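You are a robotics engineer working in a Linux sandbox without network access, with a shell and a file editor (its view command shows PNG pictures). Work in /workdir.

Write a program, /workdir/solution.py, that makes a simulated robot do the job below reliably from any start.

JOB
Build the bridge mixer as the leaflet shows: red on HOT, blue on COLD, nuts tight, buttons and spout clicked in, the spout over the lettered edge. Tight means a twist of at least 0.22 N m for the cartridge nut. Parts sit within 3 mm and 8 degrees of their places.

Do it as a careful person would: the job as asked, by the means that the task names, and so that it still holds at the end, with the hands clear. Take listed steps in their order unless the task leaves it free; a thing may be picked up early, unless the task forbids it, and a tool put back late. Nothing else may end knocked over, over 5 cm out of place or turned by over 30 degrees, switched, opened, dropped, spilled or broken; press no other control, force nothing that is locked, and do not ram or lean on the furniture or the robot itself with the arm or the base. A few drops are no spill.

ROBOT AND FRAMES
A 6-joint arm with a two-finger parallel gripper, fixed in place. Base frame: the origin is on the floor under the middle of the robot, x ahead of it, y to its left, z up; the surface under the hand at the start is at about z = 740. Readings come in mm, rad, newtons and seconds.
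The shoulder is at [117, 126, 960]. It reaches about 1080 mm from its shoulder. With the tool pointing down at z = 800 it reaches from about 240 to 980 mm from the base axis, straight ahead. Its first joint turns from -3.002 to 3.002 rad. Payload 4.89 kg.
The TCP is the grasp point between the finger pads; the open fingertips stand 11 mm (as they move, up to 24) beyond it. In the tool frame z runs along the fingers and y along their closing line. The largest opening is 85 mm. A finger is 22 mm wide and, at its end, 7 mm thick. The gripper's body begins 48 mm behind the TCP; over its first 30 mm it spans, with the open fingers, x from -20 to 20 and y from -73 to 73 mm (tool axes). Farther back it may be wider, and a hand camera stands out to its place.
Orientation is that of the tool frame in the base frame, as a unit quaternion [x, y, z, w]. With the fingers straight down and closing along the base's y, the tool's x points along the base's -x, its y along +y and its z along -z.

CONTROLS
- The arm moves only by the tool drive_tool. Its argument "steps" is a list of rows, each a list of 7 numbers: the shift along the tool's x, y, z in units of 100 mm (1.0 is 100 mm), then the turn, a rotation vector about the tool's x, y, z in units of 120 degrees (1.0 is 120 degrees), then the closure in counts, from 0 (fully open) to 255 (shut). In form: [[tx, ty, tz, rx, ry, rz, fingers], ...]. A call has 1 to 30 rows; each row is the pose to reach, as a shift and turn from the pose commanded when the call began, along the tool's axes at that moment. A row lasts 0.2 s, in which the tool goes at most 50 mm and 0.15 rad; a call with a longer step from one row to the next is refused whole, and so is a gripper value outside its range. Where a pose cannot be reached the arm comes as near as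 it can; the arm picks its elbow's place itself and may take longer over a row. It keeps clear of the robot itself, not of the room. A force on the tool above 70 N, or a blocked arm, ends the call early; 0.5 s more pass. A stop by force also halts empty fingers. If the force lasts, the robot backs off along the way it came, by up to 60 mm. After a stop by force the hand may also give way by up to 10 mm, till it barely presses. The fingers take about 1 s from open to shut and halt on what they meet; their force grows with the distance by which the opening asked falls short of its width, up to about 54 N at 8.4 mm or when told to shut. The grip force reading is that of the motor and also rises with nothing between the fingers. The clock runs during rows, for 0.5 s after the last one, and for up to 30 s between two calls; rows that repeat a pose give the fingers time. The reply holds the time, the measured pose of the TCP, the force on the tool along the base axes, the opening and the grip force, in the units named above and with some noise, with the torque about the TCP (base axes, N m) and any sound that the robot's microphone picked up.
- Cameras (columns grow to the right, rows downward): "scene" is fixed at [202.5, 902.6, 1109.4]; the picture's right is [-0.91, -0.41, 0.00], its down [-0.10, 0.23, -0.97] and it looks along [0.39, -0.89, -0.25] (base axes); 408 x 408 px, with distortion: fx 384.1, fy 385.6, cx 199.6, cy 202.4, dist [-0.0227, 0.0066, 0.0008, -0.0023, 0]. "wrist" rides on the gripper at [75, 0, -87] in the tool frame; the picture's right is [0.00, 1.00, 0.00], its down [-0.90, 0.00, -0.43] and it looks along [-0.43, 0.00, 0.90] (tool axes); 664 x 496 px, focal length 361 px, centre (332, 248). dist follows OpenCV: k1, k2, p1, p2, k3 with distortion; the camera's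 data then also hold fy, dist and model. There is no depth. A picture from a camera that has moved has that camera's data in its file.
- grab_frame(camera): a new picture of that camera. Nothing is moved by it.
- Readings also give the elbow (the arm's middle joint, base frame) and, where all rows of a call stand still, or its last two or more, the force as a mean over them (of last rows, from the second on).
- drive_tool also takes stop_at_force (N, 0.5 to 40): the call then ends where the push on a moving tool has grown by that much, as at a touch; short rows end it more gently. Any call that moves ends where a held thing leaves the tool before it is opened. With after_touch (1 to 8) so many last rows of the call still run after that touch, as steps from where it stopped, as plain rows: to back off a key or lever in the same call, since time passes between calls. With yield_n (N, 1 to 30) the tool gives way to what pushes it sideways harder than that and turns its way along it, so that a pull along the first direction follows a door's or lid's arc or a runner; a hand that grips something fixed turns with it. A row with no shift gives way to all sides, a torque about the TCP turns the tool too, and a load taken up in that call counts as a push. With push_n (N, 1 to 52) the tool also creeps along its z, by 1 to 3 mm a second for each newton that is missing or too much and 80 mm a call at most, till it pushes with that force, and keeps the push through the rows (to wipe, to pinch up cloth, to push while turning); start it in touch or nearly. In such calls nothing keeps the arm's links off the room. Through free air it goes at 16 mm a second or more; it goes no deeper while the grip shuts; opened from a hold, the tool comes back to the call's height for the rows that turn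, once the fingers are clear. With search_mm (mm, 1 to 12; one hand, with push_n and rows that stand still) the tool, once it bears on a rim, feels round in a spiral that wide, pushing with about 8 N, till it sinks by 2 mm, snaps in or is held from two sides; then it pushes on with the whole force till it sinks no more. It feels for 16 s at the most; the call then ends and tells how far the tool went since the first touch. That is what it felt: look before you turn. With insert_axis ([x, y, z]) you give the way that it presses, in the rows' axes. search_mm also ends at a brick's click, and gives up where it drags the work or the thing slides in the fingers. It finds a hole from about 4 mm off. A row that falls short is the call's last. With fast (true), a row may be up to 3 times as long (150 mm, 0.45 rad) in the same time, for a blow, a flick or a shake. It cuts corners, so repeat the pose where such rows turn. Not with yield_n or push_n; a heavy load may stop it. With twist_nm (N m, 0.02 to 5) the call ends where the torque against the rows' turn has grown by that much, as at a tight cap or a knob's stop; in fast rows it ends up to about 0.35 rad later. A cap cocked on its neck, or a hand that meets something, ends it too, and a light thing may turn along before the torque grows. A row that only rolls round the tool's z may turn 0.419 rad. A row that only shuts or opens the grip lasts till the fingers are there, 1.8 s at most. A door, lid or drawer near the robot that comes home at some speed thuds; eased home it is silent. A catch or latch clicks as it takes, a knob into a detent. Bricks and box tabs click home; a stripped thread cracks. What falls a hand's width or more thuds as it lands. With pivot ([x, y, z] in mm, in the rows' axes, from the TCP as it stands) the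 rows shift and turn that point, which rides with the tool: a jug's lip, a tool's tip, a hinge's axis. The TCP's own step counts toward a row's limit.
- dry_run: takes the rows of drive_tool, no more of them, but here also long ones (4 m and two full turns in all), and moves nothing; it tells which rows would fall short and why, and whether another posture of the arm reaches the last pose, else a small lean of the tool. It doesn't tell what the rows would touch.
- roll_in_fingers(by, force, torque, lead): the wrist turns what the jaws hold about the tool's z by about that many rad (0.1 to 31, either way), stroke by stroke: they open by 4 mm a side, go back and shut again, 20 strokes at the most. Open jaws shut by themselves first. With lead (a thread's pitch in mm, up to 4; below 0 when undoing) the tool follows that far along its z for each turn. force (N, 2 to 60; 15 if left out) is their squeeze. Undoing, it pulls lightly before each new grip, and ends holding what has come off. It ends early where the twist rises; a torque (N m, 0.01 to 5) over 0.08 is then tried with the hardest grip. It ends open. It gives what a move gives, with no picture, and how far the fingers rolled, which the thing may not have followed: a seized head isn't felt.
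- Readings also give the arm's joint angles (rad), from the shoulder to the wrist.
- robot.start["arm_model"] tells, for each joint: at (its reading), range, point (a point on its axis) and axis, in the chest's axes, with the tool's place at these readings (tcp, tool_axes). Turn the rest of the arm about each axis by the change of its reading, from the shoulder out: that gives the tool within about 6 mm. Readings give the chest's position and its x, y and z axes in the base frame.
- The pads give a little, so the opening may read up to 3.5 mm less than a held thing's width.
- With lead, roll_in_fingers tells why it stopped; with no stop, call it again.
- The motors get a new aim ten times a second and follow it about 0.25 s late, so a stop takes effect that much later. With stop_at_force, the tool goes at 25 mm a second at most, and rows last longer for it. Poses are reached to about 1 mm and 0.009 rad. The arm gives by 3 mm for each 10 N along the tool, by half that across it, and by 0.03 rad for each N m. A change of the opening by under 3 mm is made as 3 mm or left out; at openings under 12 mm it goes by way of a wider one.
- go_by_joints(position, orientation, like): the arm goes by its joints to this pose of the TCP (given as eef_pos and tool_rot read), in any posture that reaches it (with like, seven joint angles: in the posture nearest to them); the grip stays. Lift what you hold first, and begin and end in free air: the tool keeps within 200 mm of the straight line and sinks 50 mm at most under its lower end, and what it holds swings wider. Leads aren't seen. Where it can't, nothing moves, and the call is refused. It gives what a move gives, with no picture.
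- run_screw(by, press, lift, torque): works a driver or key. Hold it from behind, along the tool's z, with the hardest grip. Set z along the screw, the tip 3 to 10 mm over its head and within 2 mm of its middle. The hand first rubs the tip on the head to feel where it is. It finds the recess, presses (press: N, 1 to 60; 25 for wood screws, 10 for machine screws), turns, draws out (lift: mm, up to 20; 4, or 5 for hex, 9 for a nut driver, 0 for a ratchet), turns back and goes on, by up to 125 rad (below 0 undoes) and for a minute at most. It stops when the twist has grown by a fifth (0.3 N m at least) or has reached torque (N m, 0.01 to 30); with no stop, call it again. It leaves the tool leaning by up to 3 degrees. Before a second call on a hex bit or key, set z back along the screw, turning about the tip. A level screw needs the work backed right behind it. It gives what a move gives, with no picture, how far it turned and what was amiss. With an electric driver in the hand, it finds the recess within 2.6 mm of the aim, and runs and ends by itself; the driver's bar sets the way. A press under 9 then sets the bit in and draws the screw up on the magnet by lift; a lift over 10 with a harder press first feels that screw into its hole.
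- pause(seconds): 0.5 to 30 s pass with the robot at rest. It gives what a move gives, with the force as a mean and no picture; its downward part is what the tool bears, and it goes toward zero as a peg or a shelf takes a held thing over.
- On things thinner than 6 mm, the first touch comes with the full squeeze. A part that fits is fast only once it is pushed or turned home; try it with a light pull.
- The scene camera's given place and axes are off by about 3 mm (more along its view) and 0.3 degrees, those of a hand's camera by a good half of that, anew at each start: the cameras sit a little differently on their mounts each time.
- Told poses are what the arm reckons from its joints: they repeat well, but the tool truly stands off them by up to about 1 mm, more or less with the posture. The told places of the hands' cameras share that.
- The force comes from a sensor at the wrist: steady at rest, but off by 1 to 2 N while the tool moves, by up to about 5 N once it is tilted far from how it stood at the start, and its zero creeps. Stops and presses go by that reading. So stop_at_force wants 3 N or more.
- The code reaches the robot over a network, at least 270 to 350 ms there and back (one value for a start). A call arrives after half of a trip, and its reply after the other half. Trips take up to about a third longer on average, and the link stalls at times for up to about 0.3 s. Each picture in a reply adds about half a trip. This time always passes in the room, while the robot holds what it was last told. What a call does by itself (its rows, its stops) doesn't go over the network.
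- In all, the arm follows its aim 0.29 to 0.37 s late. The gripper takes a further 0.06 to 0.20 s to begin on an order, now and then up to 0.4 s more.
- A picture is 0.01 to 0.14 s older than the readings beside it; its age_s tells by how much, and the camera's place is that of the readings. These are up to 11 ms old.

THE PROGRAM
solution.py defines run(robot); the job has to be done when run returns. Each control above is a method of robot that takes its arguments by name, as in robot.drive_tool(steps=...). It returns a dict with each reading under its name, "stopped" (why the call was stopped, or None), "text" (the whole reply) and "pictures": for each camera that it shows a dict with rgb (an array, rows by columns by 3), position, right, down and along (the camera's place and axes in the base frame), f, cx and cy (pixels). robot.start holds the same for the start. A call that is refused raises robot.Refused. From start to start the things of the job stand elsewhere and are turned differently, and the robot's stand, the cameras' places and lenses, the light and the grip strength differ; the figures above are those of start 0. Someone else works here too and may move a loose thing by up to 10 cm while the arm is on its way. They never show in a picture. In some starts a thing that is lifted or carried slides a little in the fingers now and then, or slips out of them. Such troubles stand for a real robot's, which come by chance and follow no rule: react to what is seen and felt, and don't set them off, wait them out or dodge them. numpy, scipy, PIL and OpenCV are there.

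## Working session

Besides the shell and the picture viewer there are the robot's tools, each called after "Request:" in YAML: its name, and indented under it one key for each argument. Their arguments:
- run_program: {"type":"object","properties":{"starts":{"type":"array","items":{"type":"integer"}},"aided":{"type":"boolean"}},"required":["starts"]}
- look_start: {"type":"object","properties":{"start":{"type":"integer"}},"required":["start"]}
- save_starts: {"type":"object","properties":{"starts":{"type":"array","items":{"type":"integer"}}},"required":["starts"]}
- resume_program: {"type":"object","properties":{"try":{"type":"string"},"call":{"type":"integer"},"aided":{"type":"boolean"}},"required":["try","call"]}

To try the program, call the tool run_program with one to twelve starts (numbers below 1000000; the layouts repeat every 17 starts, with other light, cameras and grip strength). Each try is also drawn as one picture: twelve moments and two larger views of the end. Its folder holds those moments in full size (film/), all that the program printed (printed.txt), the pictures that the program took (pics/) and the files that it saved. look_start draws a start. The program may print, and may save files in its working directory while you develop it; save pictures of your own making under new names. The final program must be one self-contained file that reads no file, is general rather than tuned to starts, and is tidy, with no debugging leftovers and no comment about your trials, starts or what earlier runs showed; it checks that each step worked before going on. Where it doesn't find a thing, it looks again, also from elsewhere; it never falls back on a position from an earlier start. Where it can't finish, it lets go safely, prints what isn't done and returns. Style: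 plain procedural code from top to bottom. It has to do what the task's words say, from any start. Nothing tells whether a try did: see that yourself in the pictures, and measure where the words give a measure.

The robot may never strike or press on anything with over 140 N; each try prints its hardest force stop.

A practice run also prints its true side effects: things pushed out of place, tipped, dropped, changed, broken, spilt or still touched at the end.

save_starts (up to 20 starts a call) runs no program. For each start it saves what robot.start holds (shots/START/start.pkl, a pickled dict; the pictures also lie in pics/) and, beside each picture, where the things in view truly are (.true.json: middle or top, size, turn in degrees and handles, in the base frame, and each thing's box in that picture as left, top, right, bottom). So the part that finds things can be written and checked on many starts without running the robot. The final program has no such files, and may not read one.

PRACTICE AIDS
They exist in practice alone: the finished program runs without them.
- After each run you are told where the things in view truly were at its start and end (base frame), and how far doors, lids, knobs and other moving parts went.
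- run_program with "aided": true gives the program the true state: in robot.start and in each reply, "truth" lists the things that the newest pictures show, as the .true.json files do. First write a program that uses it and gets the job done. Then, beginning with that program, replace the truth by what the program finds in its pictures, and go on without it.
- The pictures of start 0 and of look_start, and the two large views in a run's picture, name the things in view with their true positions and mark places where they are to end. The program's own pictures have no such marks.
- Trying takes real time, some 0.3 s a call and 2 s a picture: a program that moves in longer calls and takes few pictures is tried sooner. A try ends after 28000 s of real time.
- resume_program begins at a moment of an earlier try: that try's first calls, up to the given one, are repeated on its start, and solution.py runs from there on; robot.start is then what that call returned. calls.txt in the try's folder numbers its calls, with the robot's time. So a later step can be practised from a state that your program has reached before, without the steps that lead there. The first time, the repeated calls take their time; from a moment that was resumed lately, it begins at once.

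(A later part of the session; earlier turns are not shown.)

```bash
cd /workdir && wc -l dev/p*.py && cat dev/p1_models.py
```

```text
  271 dev/p1_models.py
  224 dev/p2_vision.py
  207 dev/p2b_search.py
  135 dev/p3_arm.py
  287 dev/p4_plan.py
  227 dev/p5_look.py
  402 dev/p6_work.py
   27 dev/pl.py
   23 dev/pl2.py
   20 dev/pl3.py
 1823 total
"""Assemble the bridge mixer with a wrist camera, edge models of the parts and force-guarded moves."""
from itertools import product
from types import SimpleNamespace

import cv2
import numpy as np
from scipy import ndimage
from scipy.spatial import cKDTree
from scipy.spatial.transform import Rotation

X, Y, Z = np.eye(3)
PLAIN, BRASS, RED, BLUE, GREEN = range(5)
LEVEL = (1e-4, 1e-4)


# ---------------------------------------------------------------- geometry (mm, rad)

def unit(v):
    return v / np.maximum(np.linalg.norm(v, axis=-1, keepdims=True), 1e-12)


def turn(axis, angle):
    return Rotation.from_rotvec(np.asarray(axis, float) * angle).as_matrix()


def rotvec(rotation):
    return Rotation.from_matrix(rotation).as_rotvec()


def swing(a, b):
    """The shortest rotation that takes direction a to direction b."""
    cross = np.cross(a, b)
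    if np.linalg.norm(cross) < 1e-9:
        return np.eye(3) if a @ b > 0 else turn(X, np.pi)
    return turn(unit(cross), np.arctan2(np.linalg.norm(cross), a @ b))


def pose(position=(0, 0, 0), rotation=np.eye(3)):
    matrix = np.eye(4)
    matrix[:3, :3], matrix[:3, 3] = rotation, position
    return matrix


def apply(matrix, points):
    return np.asarray(points, float) @ matrix[:3, :3].T + matrix[:3, 3]


def shifted(matrix, shift):
    return pose(matrix[:3, 3] + shift, matrix[:3, :3])


def tilt(matrix):
    """Angle between a part's axis and the vertical."""
    return np.arccos(np.clip(matrix[2, 2], -1, 1))


def apart(a, b):
    """Distance and angle between two poses."""
    return np.linalg.norm(a[:3, 3] - b[:3, 3]), np.linalg.norm(rotvec(a[:3, :3].T @ b[:3, :3]))


def grid(*axes):
    return np.stack(np.meshgrid(*axes, indexing="ij"), -1).reshape(-1, len(axes))


def span(low, high, step):
    """Evenly spread values, about a step apart and half a step inside the ends."""
    count = max(1, round(abs(high - low) / step))
    return low + (high - low) * (np.arange(count) + 0.5) / count


# ---------------------------------------------------------------- shapes
# A piece lists its sharp edges (point, tangent, outward), its hoops (centre, axis, radius and the
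# surface's radial and axial normal), its skin (point, normal, colour) and a test for inner points.

EDGE_STEP, SKIN_STEP = 2.0, 3.0


def circle(radius, height, outward=(0, 1), centre=(0, 0)):
    return [[centre[0] + radius * np.cos(a), centre[1] + radius * np.sin(a), height, -np.sin(a), np.cos(a), 0,
             outward[0] * np.cos(a), outward[0] * np.sin(a), outward[1]]
            for a in span(0, 2 * np.pi, EDGE_STEP / radius)]


def line(start, end, outward):
    start, end = np.array(start, float), np.array(end, float)
    return [[*(start + (end - start) * s), *unit(end - start), *unit(np.array(outward, float))]
            for s in span(0, 1, EDGE_STEP / np.linalg.norm(end - start))]


def marks(edges):
    """A piece that is only lines on another's surface."""
    return dict(edges=edges, hoops=[], skin=[], inside=lambda p: np.zeros(len(p), bool), frame=pose())


def lathe(profile, colour=PLAIN, frame=pose(), sharp=True):
    """A turned piece; the (radius, height) profile runs out along the bottom and back along the top."""
    corners = np.array(profile, float)
    ends = np.roll(corners, -1, 0)
    normals = unit(ends - corners)[:, ::-1] * [1, -1]
    edges, hoops, skin = [], [], []
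    for start, end, normal, before in zip(corners, ends, normals, np.roll(normals, 1, 0)):
        if sharp and start[0] > 0 and normal @ before < 0.6:
            edges += circle(*start, unit(normal + before))
        if start[0] + end[0] == 0:
            continue
        length = np.linalg.norm(end - start)
        if normal[0] > 0.2:
            hoops += [[0, 0, z, *Z, r, *normal] for r, z in start + np.outer(span(0, 1, EDGE_STEP / length), end - start)]
        for r, z in start + np.outer(span(0, 1, SKIN_STEP / length), end - start):
            skin += [[*e[:3], *e[6:], colour] for e in circle(r, z, normal)[::2]]
    section = np.zeros((8 * int(corners[:, 1].max()) + 24, 8 * int(corners[:, 0].max()) + 16), np.uint8)
    cv2.fillPoly(section, [np.round(corners * 8 + [0, 8]).astype(np.int32)], 1)

    def inside(p):
        rows = np.clip(np.round(p[:, 2] * 8 + 8).astype(int), 0, section.shape[0] - 1)
        columns = np.clip(np.round(np.hypot(p[:, 0], p[:, 1]) * 8).astype(int), 0, section.shape[1] - 1)
        return section[rows, columns] > 0
    return dict(edges=edges, hoops=hoops, skin=skin, inside=inside, frame=frame)


def rod(radius, low, high, colour=PLAIN, frame=pose(), sharp=True):
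    return lathe([(0, low), (radius, low), (radius, high), (0, high)], colour, frame, sharp)


def tube(bore, radius, low, high, colour=PLAIN, frame=pose()):
    return lathe([(bore, low), (radius, low), (radius, high), (bore, high)], colour, frame)


def block(half, centre, colour=PLAIN):
    half = np.array(half, float)
    edges, skin = [], []
    for k in range(3):
        along, u, v = np.roll(np.eye(3), -k, 0)
        for a, b in grid((-1, 1), (-1, 1)):
            outward = a * u + b * v
            edges += line((outward - along) * half, (outward + along) * half, outward)
        for side, a, b in grid((-1, 1), *(span(-h, h, 2 * SKIN_STEP) for h in (u @ half, v @ half))):
            skin.append([*(side * along * half + a * u + b * v), *(side * along), colour])
    return dict(edges=edges, hoops=[], skin=skin, inside=lambda p: (abs(p) < half).all(1), frame=pose(centre))


def shape(*pieces, cell=0.7):
    """Join pieces into one model, with a voxel grid that tells what hides what."""
    def gather(key, width, directions):
        parts = []
        for piece in pieces:
            rows = np.array(piece[key], float).reshape(-1, width)
            rows[:, :3] = apply(piece["frame"], rows[:, :3])
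            for k in directions:
                rows[:, k:k + 3] = rows[:, k:k + 3] @ piece["frame"][:3, :3].T
            parts.append(rows)
        return np.vstack(parts)

    def inside(points):
        return np.any([p["inside"](apply(np.linalg.inv(p["frame"]), points)) for p in pieces], 0)
    edges, hoops, skin = gather("edges", 9, (3, 6)), gather("hoops", 9, (3,)), gather("skin", 7, (3,))
    skin = skin[~inside(skin[:, :3] + 0.4 * skin[:, 3:6])]
    edges = edges[~inside(edges[:, :3] + 0.4 * edges[:, 6:])]
    low, high = skin[:, :3].min(0) - 3 * cell, skin[:, :3].max(0) + 3 * cell
    axes = [np.arange(a, b, cell) for a, b in zip(low, high)]
    solid = np.array([inside(grid([x], *axes[1:])).reshape(len(axes[1]), -1) for x in axes[0]])
    hull = np.vstack([edges[::2, :3], skin[::max(1, len(skin) // 250), :3]])
    mark = (skin[skin[:, 6] == skin[:, 6].max()] if skin[:, 6].any() else edges)[:, :3].mean(0)
    return SimpleNamespace(edges=edges, hoops=hoops, skin=skin, hull=hull, mark=mark, solid=solid, low=low, cell=cell, cover=skin[:, :3],
                           middle=(low + high) / 2, radius=np.linalg.norm(skin[:, :3] - (low + high) / 2, axis=1).max())


def cartridge(colour):
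    return shape(rod(9.2, 0, 26, colour), rod(12.6, 26, 27.4, BRASS), rod(7.3, 27.4, 45.5, colour),
                 block((3.8, 3.8, 9), (0, 0, 54.6), BRASS), rod(2.4, 63.6, 70, BRASS))


def button(colour):
    return shape(lathe([(0, 7), (2.7, 7), (2.7, 0), (10.5, 0), (10.5, 10.6), (6, 12.3), (0, 13)], colour))


def shroud():
    dome = np.array([(21, 0), (21, 22), (19.9, 26.5), (14.8, 31), (10, 34)])
    bell = lathe([(18.5, 0), *dome, (8.1, 34), (8.1, 26), (18.5, 24)])
    slopes = np.arctan2(*(np.diff(dome, axis=0) * [-1, 1]).T)
    for (radius, height), below, above in zip(dome[1:3], slopes, slopes[1:]):
        bell["hoops"] += [[0, 0, height, *Z, radius, np.cos(slope), np.sin(slope)] for slope in span(below, above, 0.025)]
    return shape(bell)


def handle():
    profile = [(0, 10), (3.8, 10), (4.1, 20), (6, 24), (5, 26.5), (2.8, 29), (0, 29)]
    arms = [lathe(profile, frame=pose((0, 0, 9), swing(Z, way)), sharp=False) for way in (X, Y, -X, -Y)]
    square = [line(4.2 * (a + b) + z * Z, 4.2 * (a - b) + z * Z, (z - 9) * Z)
              for a, b in ((X, Y), (Y, X), (-X, Y), (-Y, X)) for z in (0, 18)]
    return shape(rod(11, 0, 18), marks(sum(square, [])), *arms)


BEND, BEND_HEIGHT, PIPE, COLLAR = 40.0, 83.2, 8.85, 23.5


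def on_bend(angle):
    """The frame of the spout's pipe at this angle round its bend."""
    return pose((-BEND, 0, BEND_HEIGHT), turn(Y, -angle)) @ pose(BEND * X)


def spout():
    bend = [rod(PIPE, 0, 4.6, sharp=False, frame=on_bend(a) @ pose(-2.3 * Z)) for a in span(0, np.pi, np.pi / 32)]
    mouth = pose((-2 * BEND, 0, 0))
    return shape(rod(8.8, 0, COLLAR, BRASS), marks(circle(8.8, 6.6, (1, 0)) + circle(8.8, 13.6, (1, 0))),
                 rod(18, COLLAR, COLLAR + 3), rod(PIPE, COLLAR + 3, BEND_HEIGHT, sharp=False), *bend,
                 rod(PIPE, 76.5, BEND_HEIGHT, frame=mouth, sharp=False), rod(10.4, 64, 76.5, frame=mouth), cell=1.0)


SPACING, PLATE, SHOULDER, NECK, GUIDE_X, GUIDE_TOP, DOT_X = 78.0, 21.7, 57.7, 74.0, 34.0, 52.0, -39.8


def mixer_base():
    plate = block((*PLATE_HALF, PLATE / 2), (0, 0, PLATE / 2))
    plate["edges"] = [edge for edge in plate["edges"] if edge[8] > 0]
    guide = [(3.5, PLATE), (7.9, PLATE), (7.9, GUIDE_TOP), (5.2, GUIDE_TOP), (3.5, GUIDE_TOP - 3)]
    pieces = [plate, lathe(guide, frame=pose(GUIDE_X * X)),
              rod(7.2, 0, 2 * SPACING, frame=pose((0, -SPACING, 41.4), swing(Z, Y)), sharp=False)]
    column = [(22.6, PLATE), (22.6, PLATE + 1), (17.3, PLATE + 3), (15.3, PLATE + 6), (15.3, SHOULDER - 7),
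              (21, SHOULDER - 2), (21, SHOULDER)]
    for y, bore in ((SPACING, 11.3), (0, 10.4), (-SPACING, 11.3)):
        pieces += [lathe([(bore, PLATE), *column, (bore, SHOULDER)], frame=pose(y * Y)),
                   tube(bore, 13, SHOULDER, NECK, BRASS, pose(y * Y))]
    dots = np.array([(DOT_X, SPACING, PLATE), (DOT_X, -SPACING, PLATE)])
    model = shape(*pieces, *(marks(circle(8, PLATE, centre=dot)) for dot in dots), cell=1.5)
    bare = np.isclose(model.cover[:, 2], PLATE) | np.isclose(model.cover[:, 2], 0)
    model.cover = np.vstack([model.cover[~bare], model.edges[:, :3], dots])
    return model


TABLE, TABLE_X, TABLE_HALF = -12.0, 35.0, (405.0, 740.0)
BOARD_X, BOARD_HALF, PLATE_HALF = 50.0, (160.0, 340.0), (54.5, 134.3)
ROD_HOLDER, SPOUT_HOLDER = (175, -200, 0), (178, 290, 0)


def holders():
    return [(shape(tube(bore, radius, 0, height, BRASS)), pose(place))
            for bore, radius, height, place in ((10.1, 17.8, 11.4, (-60, -200, 0)), (10.1, 17.8, 11.4, (20, 200, 0)),
                                                (4.2, 10.8, 24.5, ROD_HOLDER), (9.1, 16.9, 24, SPOUT_HOLDER))]


def leaflet():
    lean = pose(rotation=turn(Y, np.radians(27.8)))
    sheet, foot = block((2, 210, 157), (2, 0, 157)), block((96, 210, 2), (100, 0, 2))
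    corners = apply(lean, [(0, -210, 280), (0, -210, 0), (0, 210, 0), (0, 210, 280)])
    rim = [line(start, end, -lean[:3, 0])[::3] for start, end in zip(corners, corners[1:])]
    sheet.update(edges=[], frame=lean @ sheet["frame"])
    foot.update(edges=[])
    return shape(sheet, foot, marks(sum(rim, [])), cell=4.0)


def build_shapes():
    return {
        "red cartridge": cartridge(RED),
        "blue cartridge": cartridge(BLUE),
        "nut": shape(lathe([(14, 0), (17, 0), (17, 16.2), (8, 16.2), (8, 13.5), (14, 13.5)], BRASS)),
        "shroud": shroud(),
        "handle": handle(),
        "red button": button(RED),
        "blue button": button(BLUE),
        "limiter": shape(tube(2.9, 9, 0, 16.6, GREEN), marks(circle(9, 6.7, (1, 0)) + circle(9, 9.8, (1, 0)))),
        "ring": shape(tube(14.7, 17.8, 0, 16)),
        "lift rod": shape(rod(3, 0, 65.5), lathe([(0, 65), (4.9, 65), (6.9, 67), (6.9, 81), (4.9, 83), (0, 83)]),
                          marks(circle(6.9, 67, (1, 0)) + circle(6.9, 81, (1, 0)) + circle(4.9, 83))),
        "spout": spout(),
        "base": mixer_base(),
        "leaflet": leaflet(),
    }
```

```bash
cd /workdir && cat dev/p2_vision.py
```

```text
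# ---------------------------------------------------------------- pictures

def finger_reach(width):
    """How far the fingertips stand beyond the TCP at this opening."""
    return np.sqrt(57.5 ** 2 - (width / 2 - 5.5) ** 2) - 33


def hand_boxes(width):
    """The hand as boxes (low corner, high corner) in the tool frame, fingertips first."""
    gap, tip = width / 2, finger_reach(width)
    finger = [((-11, gap, tip - 38), (11, gap + 7.5, tip)),
              ((-8, gap, tip - 22), (8, gap + 14, tip - 3)),
              ((-14, gap + 3, tip - 48), (14, gap + 24, tip - 22)),
              ((-20, min(gap + 3, 12), -50), (20, gap + 28, tip - 38)),
              ((-20, gap + 3, -78), (20, max(gap + 33, 0.4 * gap + 41), tip - 44)),
              ((-20, gap + 3, -78), (20, max(gap + 33, 0.45 * gap + 49), tip - 57)),
              ((-20, gap + 3, -78), (20, max(gap + 34, 64), tip - 70))]
    mirrored = [((a[0], -b[1], a[2]), (b[0], -a[1], b[2])) for a, b in finger]
    body = [((-20, -45, -78), (20, 45, -48)), ((-40, -45, -150), (40, 45, -78))]
    return np.array([box for pair in zip(finger, mirrored) for box in pair] + body, float)


def project(view, points):
    """Pixels and depths of points in the base frame."""
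    local = (points - view.camera[:3, 3]) @ view.camera[:3, :3]
    depth = np.maximum(local[..., 2], 1.0)
    return view.centre + view.focal * local[..., :2] / depth[..., None], depth


def on_plane(view, pixels, height):
    """Where the rays through these pixels meet a level plane."""
    pixels = np.atleast_2d(pixels)
    rays = np.c_[(pixels - view.centre) / view.focal, np.ones(len(pixels))] @ view.camera[:3, :3].T
    return view.camera[:3, 3] + rays * ((height - view.camera[2, 3]) / np.minimum(rays[:, 2:], -1e-6))


def lookup(image, pixels):
    """Nearest samples of an image; pixels outside it give its border."""
    pixels = np.rint(pixels).astype(int)
    return image[pixels[..., 1].clip(0, image.shape[0] - 1), pixels[..., 0].clip(0, image.shape[1] - 1)]


def colour_classes(rgb):
    """Label each pixel as brass, red, blue, green or plain, after taking out the colour cast."""
    smooth = cv2.GaussianBlur(rgb.astype(np.float32), (0, 0), 0.8) + 4
    lit = smooth[smooth.sum(2) > np.percentile(smooth.sum(2), 40)]
    cast = np.clip(np.median(lit / lit.mean(1, keepdims=True), 0), 0.8, 1.2)
    red, green, blue = np.moveaxis(np.log(smooth / cast), 2, 0)
    classes = np.zeros(red.shape, np.uint8)
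    classes[(green - blue > 0.33) & (red - green > 0.08)] = BRASS
    classes[(red - green > 0.45) & (red - green > 1.6 * (green - blue))] = RED
    classes[(blue - green > 0.24) & (blue - red > 0.4)] = BLUE
    classes[(green - red > 0.2) & (green - blue > 0.25)] = GREEN
    return classes


def told_camera(picture):
    axes = np.array([picture[key] for key in ("right", "down", "along")], float).T
    return pose(picture["position"], Rotation.from_matrix(axes).as_matrix())


def make_view(picture, tool, width, mount_error):
    """A picture with its camera, its edge field, its colours and the part that the hand leaves free."""
    rgb, focal = picture["rgb"], picture["f"]
    centre = np.array([picture["cx"], picture["cy"]]) - 0.5
    if picture.get("dist") is not None:
        lens = np.array([[focal, 0, centre[0]], [0, picture.get("fy", focal), centre[1]], [0, 0, 1]])
        ideal = np.array([[focal, 0, centre[0]], [0, focal, centre[1]], [0, 0, 1]])
        rgb = cv2.undistort(rgb, lens, np.array(picture["dist"], float), None, ideal)
    view = SimpleNamespace(rgb=rgb, focal=focal, centre=centre, camera=told_camera(picture) @ mount_error,
                           colours=colour_classes(rgb))
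    view.tone = cv2.GaussianBlur(np.log(rgb.astype(np.float32) + 25), (0, 0), 0.8)
    dx, dy = (cv2.Sobel(view.tone, cv2.CV_32F, a, 1 - a, scale=1 / 8) for a in (1, 0))
    energy = (dx * dx + dy * dy).mean(2)
    view.faint = max(2.5 * np.sqrt(np.median(energy)), 0.012)
    free = np.zeros(rgb.shape[:2], np.uint8)
    free[3:-3, 3:-3] = 1
    for low, high in hand_boxes(width):
        corners = project(view, apply(tool, grid(*zip(low, high))))[0]
        cv2.fillConvexPoly(free, cv2.convexHull(np.rint(corners.clip(-3000, 3000)).astype(np.int32)), 0)
    view.free = cv2.erode(free, np.ones((5, 5), np.uint8)) > 0
    scale = view.free / (energy + view.faint ** 2)
    view.field = np.dstack([(dx * dx - dy * dy).mean(2) * scale, (2 * dx * dy).mean(2) * scale]).astype(np.float32)
    return view


# ---------------------------------------------------------------- fitting a shape to pictures

def filled(model, points):
    """Which of these points, in a model's own frame, lie inside it."""
    cells = np.clip(((points - model.low) / model.cell + 0.5).astype(int), 0, np.array(model.solid.shape) - 1)
    return model.solid[cells[..., 0], cells[..., 1], cells[..., 2]]


def unhidden(model, points, outward, eye):
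    """Which points of a model the model itself does not hide from the eye."""
    steps = np.geomspace(0.6, 2 * model.radius, 22)[:, None, None]
    return ~filled(model, points + 1.1 * model.cell * outward + steps * unit(eye - points)).any(0)


def in_sight(model, where, view, points):
    """Which base-frame points of a model show in a view, past the hand and the other known things."""
    eye, centre = view.camera[:3, 3], apply(where, model.middle)
    shown = lookup(view.free, project(view, points)[0])
    rays = points + np.arange(2, 130, 2.5)[:, None, None] * unit(eye - points)
    for item in known_things():
        offset = middle(item) - centre
        nearest = unit(eye - centre) * np.clip(offset @ unit(eye - centre), 0, 130)
        itself = item.model is model and np.linalg.norm(offset) < 20
        if item.name != "leaflet" and not itself and np.linalg.norm(offset - nearest) < item.model.radius + model.radius:
            shown &= ~filled(item.model, apply(np.linalg.inv(item.where), rays)).any(0)
    return shown


def outline(model, where, view):
    """Visible edge and silhouette points of a model: base-frame points, pixels and picture normals."""
    eye = apply(np.linalg.inv(where), view.camera[:3, 3])
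    centres, axes, (radius, radial, axial) = model.hoops[:, :3], model.hoops[:, 3:6], model.hoops[:, 6:].T
    height = ((eye - centres) * axes).sum(1)
    toward = eye - centres - height[:, None] * axes
    cosine = (radial * radius - axial * height) / np.maximum(radial * np.linalg.norm(toward, axis=1), 1e-9)
    toward, found = unit(toward), [model.edges]
    for side in (-1, 1):
        out = toward * cosine[:, None] + side * np.cross(axes, toward) * np.sqrt(1 - np.minimum(cosine ** 2, 1))[:, None]
        points, normals = centres + radius[:, None] * out, radial[:, None] * out + axial[:, None] * axes
        found.append(np.c_[points, unit(np.cross(normals, eye - points)), normals][abs(cosine) < 1])
    edges = np.vstack(found)
    edges = edges[unhidden(model, edges[:, :3], edges[:, 6:], eye)]
    points = apply(where, edges[:, :3])
    pixels, depth = project(view, points)
    along = project(view, points + edges[:, 3:6] @ where[:3, :3].T)[0] - pixels
    keep = np.flatnonzero(np.linalg.norm(along, axis=1) * depth > 0.3 * view.focal)
    keep = keep[np.sort(np.unique(pixels[keep] // 2 @ (1, 10000), return_index=True)[1])]
    return points[keep], pixels[keep], unit(along[keep])[:, ::-1] * [1, -1]


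def painted(model, where, view):
    """The colours that a view shows on the visible skin of a model, and those that it should show."""
    eye = apply(np.linalg.inv(where), view.camera[:3, 3])
    skin = model.skin[(unit(eye - model.skin[:, :3]) * model.skin[:, 3:6]).sum(1) > 0.35]
    skin = skin[unhidden(model, skin[:, :3], skin[:, 3:6], eye)]
    points = apply(where, skin[:, :3])
    keep = in_sight(model, where, view, points)
    return lookup(view.colours, project(view, points[keep])[0]), skin[keep, 6].astype(int)


def edge_offsets(view, pixels, normals, reach):
    """For each outline point: the distance along its normal to the picture's edge, and that edge's weight."""
    steps = np.arange(-reach - 1.5, reach + 1.6, 0.5)
    spots = (pixels[:, None] + normals[:, None] * steps[:, None]).astype(np.float32)
    tone = cv2.remap(view.tone, spots, None, cv2.INTER_LINEAR, borderMode=cv2.BORDER_REPLICATE)
    slope = np.sqrt(((tone[:, 2:] - tone[:, :-2]) ** 2).mean(2))
    left, middle, right, steps = slope[:, :-2], slope[:, 1:-1], slope[:, 2:], steps[2:-2]
    facing = (lookup(view.field, spots[:, 2:-2]) * doubled(normals)[:, None]).sum(2).clip(0)
    merit = ((middle >= left) & (middle > right)) * facing * np.sqrt(middle) * np.exp(-(steps / reach) ** 2)
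    rows, best = np.arange(len(pixels)), merit.argmax(1)
    left, middle, right = left[rows, best], middle[rows, best], right[rows, best]
    offsets = steps[best] + (0.25 * (right - left) / np.maximum(2 * middle - left - right, 1e-9)).clip(-0.5, 0.5)
    return offsets, facing[rows, best] * (merit[rows, best] > 0)


def doubled(normals):
    """Edge directions in the form in which the edge field holds them: at twice their angle."""
    return np.c_[normals[:, 0] ** 2 - normals[:, 1] ** 2, 2 * normals[:, 0] * normals[:, 1]]


def edge_equations(model, where, view, reach):
    """Outline points, pixel shift per mm of their motion, the shifts wanted, and their weights."""
    points, pixels, normals = outline(model, where, view)
    keep = in_sight(model, where, view, points)
    if keep.sum() < 4:
        return np.zeros((0, 3)), np.zeros((0, 3)), np.zeros(0), np.zeros(0)
    points, pixels, normals = points[keep], pixels[keep], normals[keep]
    offsets, weights = edge_offsets(view, pixels, normals, reach)
    slope = np.c_[view.focal * normals, -((pixels - view.centre) * normals).sum(1)] / project(view, points)[1][:, None]
    return points, slope @ view.camera[:3, :3].T, offsets, weights


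def solve(rows, offsets, weights, prior, pull, reach):
    """A robust least-squares step, drawn toward pull with the stiffness matrix prior."""
    step = np.zeros(rows.shape[1])
    for width in (reach, reach / 2, reach / 4):
        trust = weights / (1 + ((offsets - rows @ step) / width) ** 2) ** 2
        step = np.linalg.solve((rows.T * trust) @ rows + prior, (rows.T * trust) @ offsets + prior @ pull)
    return step


def nudged(where, step, pivot):
    rotation = turn(step[3:], 1)
    return pose(pivot + step[:3] + rotation @ (where[:3, 3] - pivot), rotation @ where[:3, :3])


def refine(model, where, views, reaches=(5, 4, 3, 2, 2), slack=(8, 8, 8, 0.3, 0.3, 0.3), axes=np.eye(3)):
    """Pull a pose onto the pictures' edges; slack is how far it may shift and turn along the axes."""
    frame = np.kron(np.eye(2), axes)
    prior = frame @ np.diag(np.array(slack, float) ** -2) @ frame.T
    gone = np.zeros(6)
    for reach in reaches:
        pivot = apply(where, model.middle)
        points, slopes, offsets, weights = map(np.concatenate, zip(*(edge_equations(model, where, v, reach) for v in views)))
        step = solve(np.c_[slopes, np.cross(points - pivot, slopes)], offsets, weights, prior, -gone, reach)
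        where, gone = nudged(where, step, pivot), gone + step
    return where


def match(model, where, views):
    """How well a pose explains the pictures: the share of its outline found, and of its colours.

    Edges that are found in one direction only, as along a board's rim, count for less.
    """
    found, lopsided, count, colours = 0, 0, 5, [np.zeros(0)]
    for view in views:
        points, pixels, normals = outline(model, where, view)
        keep = in_sight(model, where, view, points)
        if keep.sum() >= 4:
            offsets, weights = edge_offsets(view, pixels[keep], normals[keep], 2)
            hits = weights * np.exp(-offsets ** 2 / 1.5)
            found, count = found + hits.sum(), count + len(hits)
            lopsided += np.linalg.norm((hits - hits.mean()) @ doubled(normals[keep]))
            colours.append(np.equal(*painted(model, where, view)))
    colours = np.concatenate(colours)
    return (found - lopsided) / count, colours.sum() / max(len(colours), 1)
```

```bash
cd /workdir && cat dev/p2b_search.py
```

```text
# ---------------------------------------------------------------- finding things

scene = SimpleNamespace()


def thing(name, where, model=None):
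    return SimpleNamespace(name=name, where=where, model=model or scene.shapes[name])


def middle(item):
    return apply(item.where, item.model.middle)


def known_things():
    return scene.fixed + scene.fitted + scene.loose + scene.held


def floor_height(points):
    """Height of the table, the board or the mixer's plate under these points."""
    local = (points[..., :2] - scene.base[:2, 3]) @ scene.base[:2, :2]
    on_board = (abs(local - (BOARD_X, 0)) < BOARD_HALF).all(-1)
    on_plate = (abs(local) < PLATE_HALF).all(-1)
    return scene.base[2, 3] + TABLE * ~on_board + PLATE * on_plate


def at_rest(model, rotation, spots):
    """Where the middle of a shape comes to lie when it is lowered onto these spots."""
    feet = (model.hull - model.middle) @ rotation.T
    feet = feet[feet[:, 2] < feet[:, 2].min() + 14]
    return np.c_[spots[:, :2], (floor_height(spots[:, None, :2] + feet[:, :2]) - feet[:, 2]).max(1)]


def rest_rotations(name):
    """The ways in which a part may stand, lean on an edge or lie."""
    radius, round_ = scene.shapes[name].radius, [0.0]
    if name == "spout":
        ways = [(0, span(0, 2 * np.pi, 0.1)), (86, (-np.pi / 2, np.pi / 2)), (96, (-np.pi / 2, np.pi / 2))]
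    elif name == "handle":
        ways = [(angle, span(0, np.pi / 2, 0.26)) for angle in (0, 18, 31)]
    elif name == "lift rod" or "cartridge" in name:
        ways = [(0, round_), (85, round_), (97, round_)]
    else:
        ways = [(angle, round_) for angle in (0, 18, 32, 90, 140, 160, 180) if angle <= 90 or name not in REVERSIBLE]
    return [turn(Z, way) @ turn(Y, np.radians(angle)) @ turn(Z, spin - way * (angle < 45))
            for angle, spins in ways for spin in spins
            for way in span(0, 2 * np.pi, 8 / (radius * np.sin(np.radians(angle)) + 0.1))]


def blurred(image, view, spot, millimetres):
    """An image blurred by a length that is measured at the spot."""
    return cv2.GaussianBlur(image, (0, 0), millimetres * view.focal / max(project(view, spot)[1], 100))


def clear_views(views, spot, radius, count=3):
    """The views that show a ball round the spot best: wholly, and from near."""
    def merit(view):
        pixels, depth = project(view, spot + radius * grid((-1, 0, 1), (-1, 0, 1), (0,)))
        return lookup(view.free, pixels).mean() ** 2 / np.linalg.norm(spot - view.camera[:3, 3])
    return sorted((view for view in views if lookup(view.free, project(view, spot)[0])), key=merit)[::-1][:count]


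def scan(model, rotations, places_for, views, blur=1.8):
    """Slide a shape's outline over the edge fields; gives each rotation's best pose, the best first."""
    spot = places_for(rotations[0]).mean(0)
    fields, found = [blurred(view.field, view, spot, blur) for view in views], []
    for rotation in rotations:
        places = places_for(rotation)
        score, count, offset = np.zeros(len(places)), 20, rotation @ model.middle
        for view, field in zip(views, fields):
            _, pixels, normals = outline(model, pose(places.mean(0) - offset, rotation), view)
            keep = slice(None, None, 1 + len(pixels) // 130)
            shifts = project(view, places)[0] - project(view, places.mean(0))[0]
            score += (lookup(field, pixels[keep] + shifts[:, None]) * doubled(normals[keep])).sum((1, 2))
            count += len(pixels[keep])
        found.append((score.max() / count, pose(places[score.argmax()] - offset, rotation)))
    return [where for _, where in sorted(found, key=lambda entry: -entry[0])]


def quality(model, where, views):
    edges, colours = match(model, where, views)
    return edges * min(1, 0.4 + colours)


def polish(model, where, views, tries):
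    """Shake a fit out of false edges, such as highlights and shadows; gives its quality and its pose."""
    dice, best = np.random.default_rng(tries), (quality(model, where, views), where)
    for _ in range(tries):
        step = dice.normal(size=6) * np.repeat([1.5, min(0.13, 6 / model.radius)], 3)
        trial = nudged(best[1], step, apply(best[1], dice.choice(model.skin)[:3]))
        trial = refine(model, trial, views, (5, 4, 3, 2))
        best = max(best, (quality(model, trial, views), trial), key=lambda fit: fit[0])
    return best


def hunt(name, spot, views, standing=False):
    """The best fit of a part that rests near the spot: its quality and its pose."""
    model = scene.shapes[name]
    views = clear_views(views, spot, model.radius)
    spots = spot[:2] + grid(*[span(-16, 16, 2.6)] * 2) * (0.2 if standing else 1)

    def places_for(rotation):
        return at_rest(model, rotation, spots + (rotation @ (model.middle - model.mark))[:2])
    if not views:
        return 0, None
    rotations = [rotation for rotation in rest_rotations(name) if rotation[2, 2] > 0.999 or not standing]
    guesses = scan(model, rotations, places_for, views, 2.6 if name == "spout" else 1.8)
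    first = guesses[:4] + [where for where in guesses[4:] if tilt(where) < 0.01][:1]
    tries = 10 if name == "spout" else 2
    fits = [polish(model, refine(model, where, views, (6, 4, 3, 2, 2)), views, tries) for where in first]
    if 0.6 * fair_fit(name) < max(fit for fit, _ in fits) < 1.4 * fair_fit(name):
        fits += [polish(model, refine(model, where, views, (6, 4, 3, 2)), views, 0) for where in guesses[4:24]]
    return polish(model, max(fits, key=lambda fit: fit[0])[1], views, 3 * tries)


def uncovered(view, things):
    """The part of a view that neither the hand nor these things take up. The bare top of the mixer's plate counts as free."""
    free = view.free.copy()
    for item in things:
        pixels, depth = project(view, apply(item.where, item.model.cover))
        dots = np.ones(free.shape, np.uint8)
        pixels = np.rint(pixels[depth > 50]).astype(int)
        pixels = pixels[((pixels >= 0) & (pixels < free.shape[::-1])).all(1)]
        if len(pixels):
            dots[pixels[:, 1], pixels[:, 0]] = 0
            free &= cv2.distanceTransform(dots, cv2.DIST_L2, 3) > 5 * view.focal / max(np.median(depth), 100)
    return free


def doubt(spot):
    """How much counts against a spot for having looked like a part before, without being one."""
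    return 0.25 * sum(np.linalg.norm((spot - other)[:2]) < 25 for other in scene.clutter)


def suspects(views, centre, half):
    """Spots in a rectangle where edges run every way and nothing known stands, with the colours there."""
    xs, ys = span(-half[0], half[0], 5), span(-half[1], half[1], 5)
    places = np.c_[centre[:2] + grid(xs, ys), np.zeros(len(xs) * len(ys))]
    places[:, 2] = floor_height(places) + 12
    total, weight = np.zeros((len(places), 5)), np.full(len(places), 1e-3)
    for view in views:
        free = uncovered(view, known_things())
        aim = on_plane(view, view.centre - (0, 80), scene.base[2, 3])[0]
        field = view.field * free[..., None]
        layers = [blurred(np.linalg.norm(field, axis=2), view, aim, 9) - np.linalg.norm(blurred(field, view, aim, 9), axis=2)]
        layers += [blurred(((view.colours == colour) & free).astype(np.float32), view, aim, 9)
                   for colour in (BRASS, RED, BLUE, GREEN)]
        pixels, depth = project(view, places)
        share = lookup(free, pixels) * (300 / np.maximum(np.linalg.norm(places - view.camera[:3, 3], axis=1), 200)) ** 4
        total += share[:, None] * lookup(np.dstack(layers), pixels)
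        weight += share
    maps = (total / (weight[:, None] + 0.15)).reshape(len(xs), len(ys), 5)
    found = []
    for colour in range(5):
        layer = ndimage.gaussian_filter(maps[..., colour], 1)
        peaks = (layer == ndimage.maximum_filter(layer, 7)) & (layer > (0.15 if colour == PLAIN else 0.05))
        found += [(colour, place, level - doubt(place)) for place, level in zip(places[peaks.ravel()], layer[peaks])]
    return sorted(found, key=lambda entry: -entry[2])


STOCK = {RED: ("red cartridge", "red button"), BLUE: ("blue cartridge", "blue button"), GREEN: ("limiter",),
         BRASS: ("nut", "nut", "spout"), PLAIN: ("handle", "handle", "shroud", "shroud", "ring", "lift rod")}
FAIR_FIT = 0.3


def fair_fit(name):
    """The least quality at which a fit counts. The lift rod and the shroud mirror the floor and show little outline."""
    return {"lift rod": 0.21, "shroud": 0.26}.get(name, FAIR_FIT)


def missing(name):
    count = sum(names.count(name) for names in STOCK.values())
    return count - sum(item.name == name for item in scene.loose + scene.fitted + scene.held)


def overlaps(item, others):
    """Whether a thing would take up room that the others fill."""
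    points = apply(item.where, item.model.skin[:, :3] - item.model.skin[:, 3:6])
    return any(filled(other.model, apply(np.linalg.inv(other.where), points)).mean() > 0.06
               or np.linalg.norm(middle(other) - middle(item)) < 14 for other in others)


def admit(fits):
    """Take the best of these (merit, quality, name, pose) fits for loose parts, as far as parts are missing."""
    for _, fit, name, where in sorted(fits, key=lambda entry: -entry[0]):
        if fit > fair_fit(name) and missing(name) and not overlaps(thing(name, where), known_things()):
            scene.loose.append(thing(name, where))


def take_stock(views, centre, half):
    """Find the parts that are not accounted for, within a rectangle that the views show."""
    for name, holder in (("spout", SPOUT_HOLDER), ("lift rod", ROD_HOLDER)):
        if missing(name):
            fit, where = hunt(name, apply(scene.base, holder), views, standing=True)
            if fit > FAIR_FIT and np.linalg.norm(where[:3, 3] - apply(scene.base, holder)) < 6:
                scene.loose.append(thing(name, where))
    for colours in ((RED, BLUE, GREEN), (BRASS,), (PLAIN,)):
        wanted = {name for colour in colours for name in STOCK[colour] if missing(name)}
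        spots = [entry for entry in suspects(views, centre, half) if entry[0] in colours] if wanted else []
        fits = []
        for colour, spot, level in spots[:3 + 2 * sum(map(missing, wanted))]:
            for name in sorted(wanted & set(STOCK[colour])):
                fit, where = hunt(name, spot, views)
                if fit > 0:
                    fits.append((fit + level / 2 - doubt(apply(where, scene.shapes[name].middle)) / 2, fit, name, where))
        admit(fits)
```

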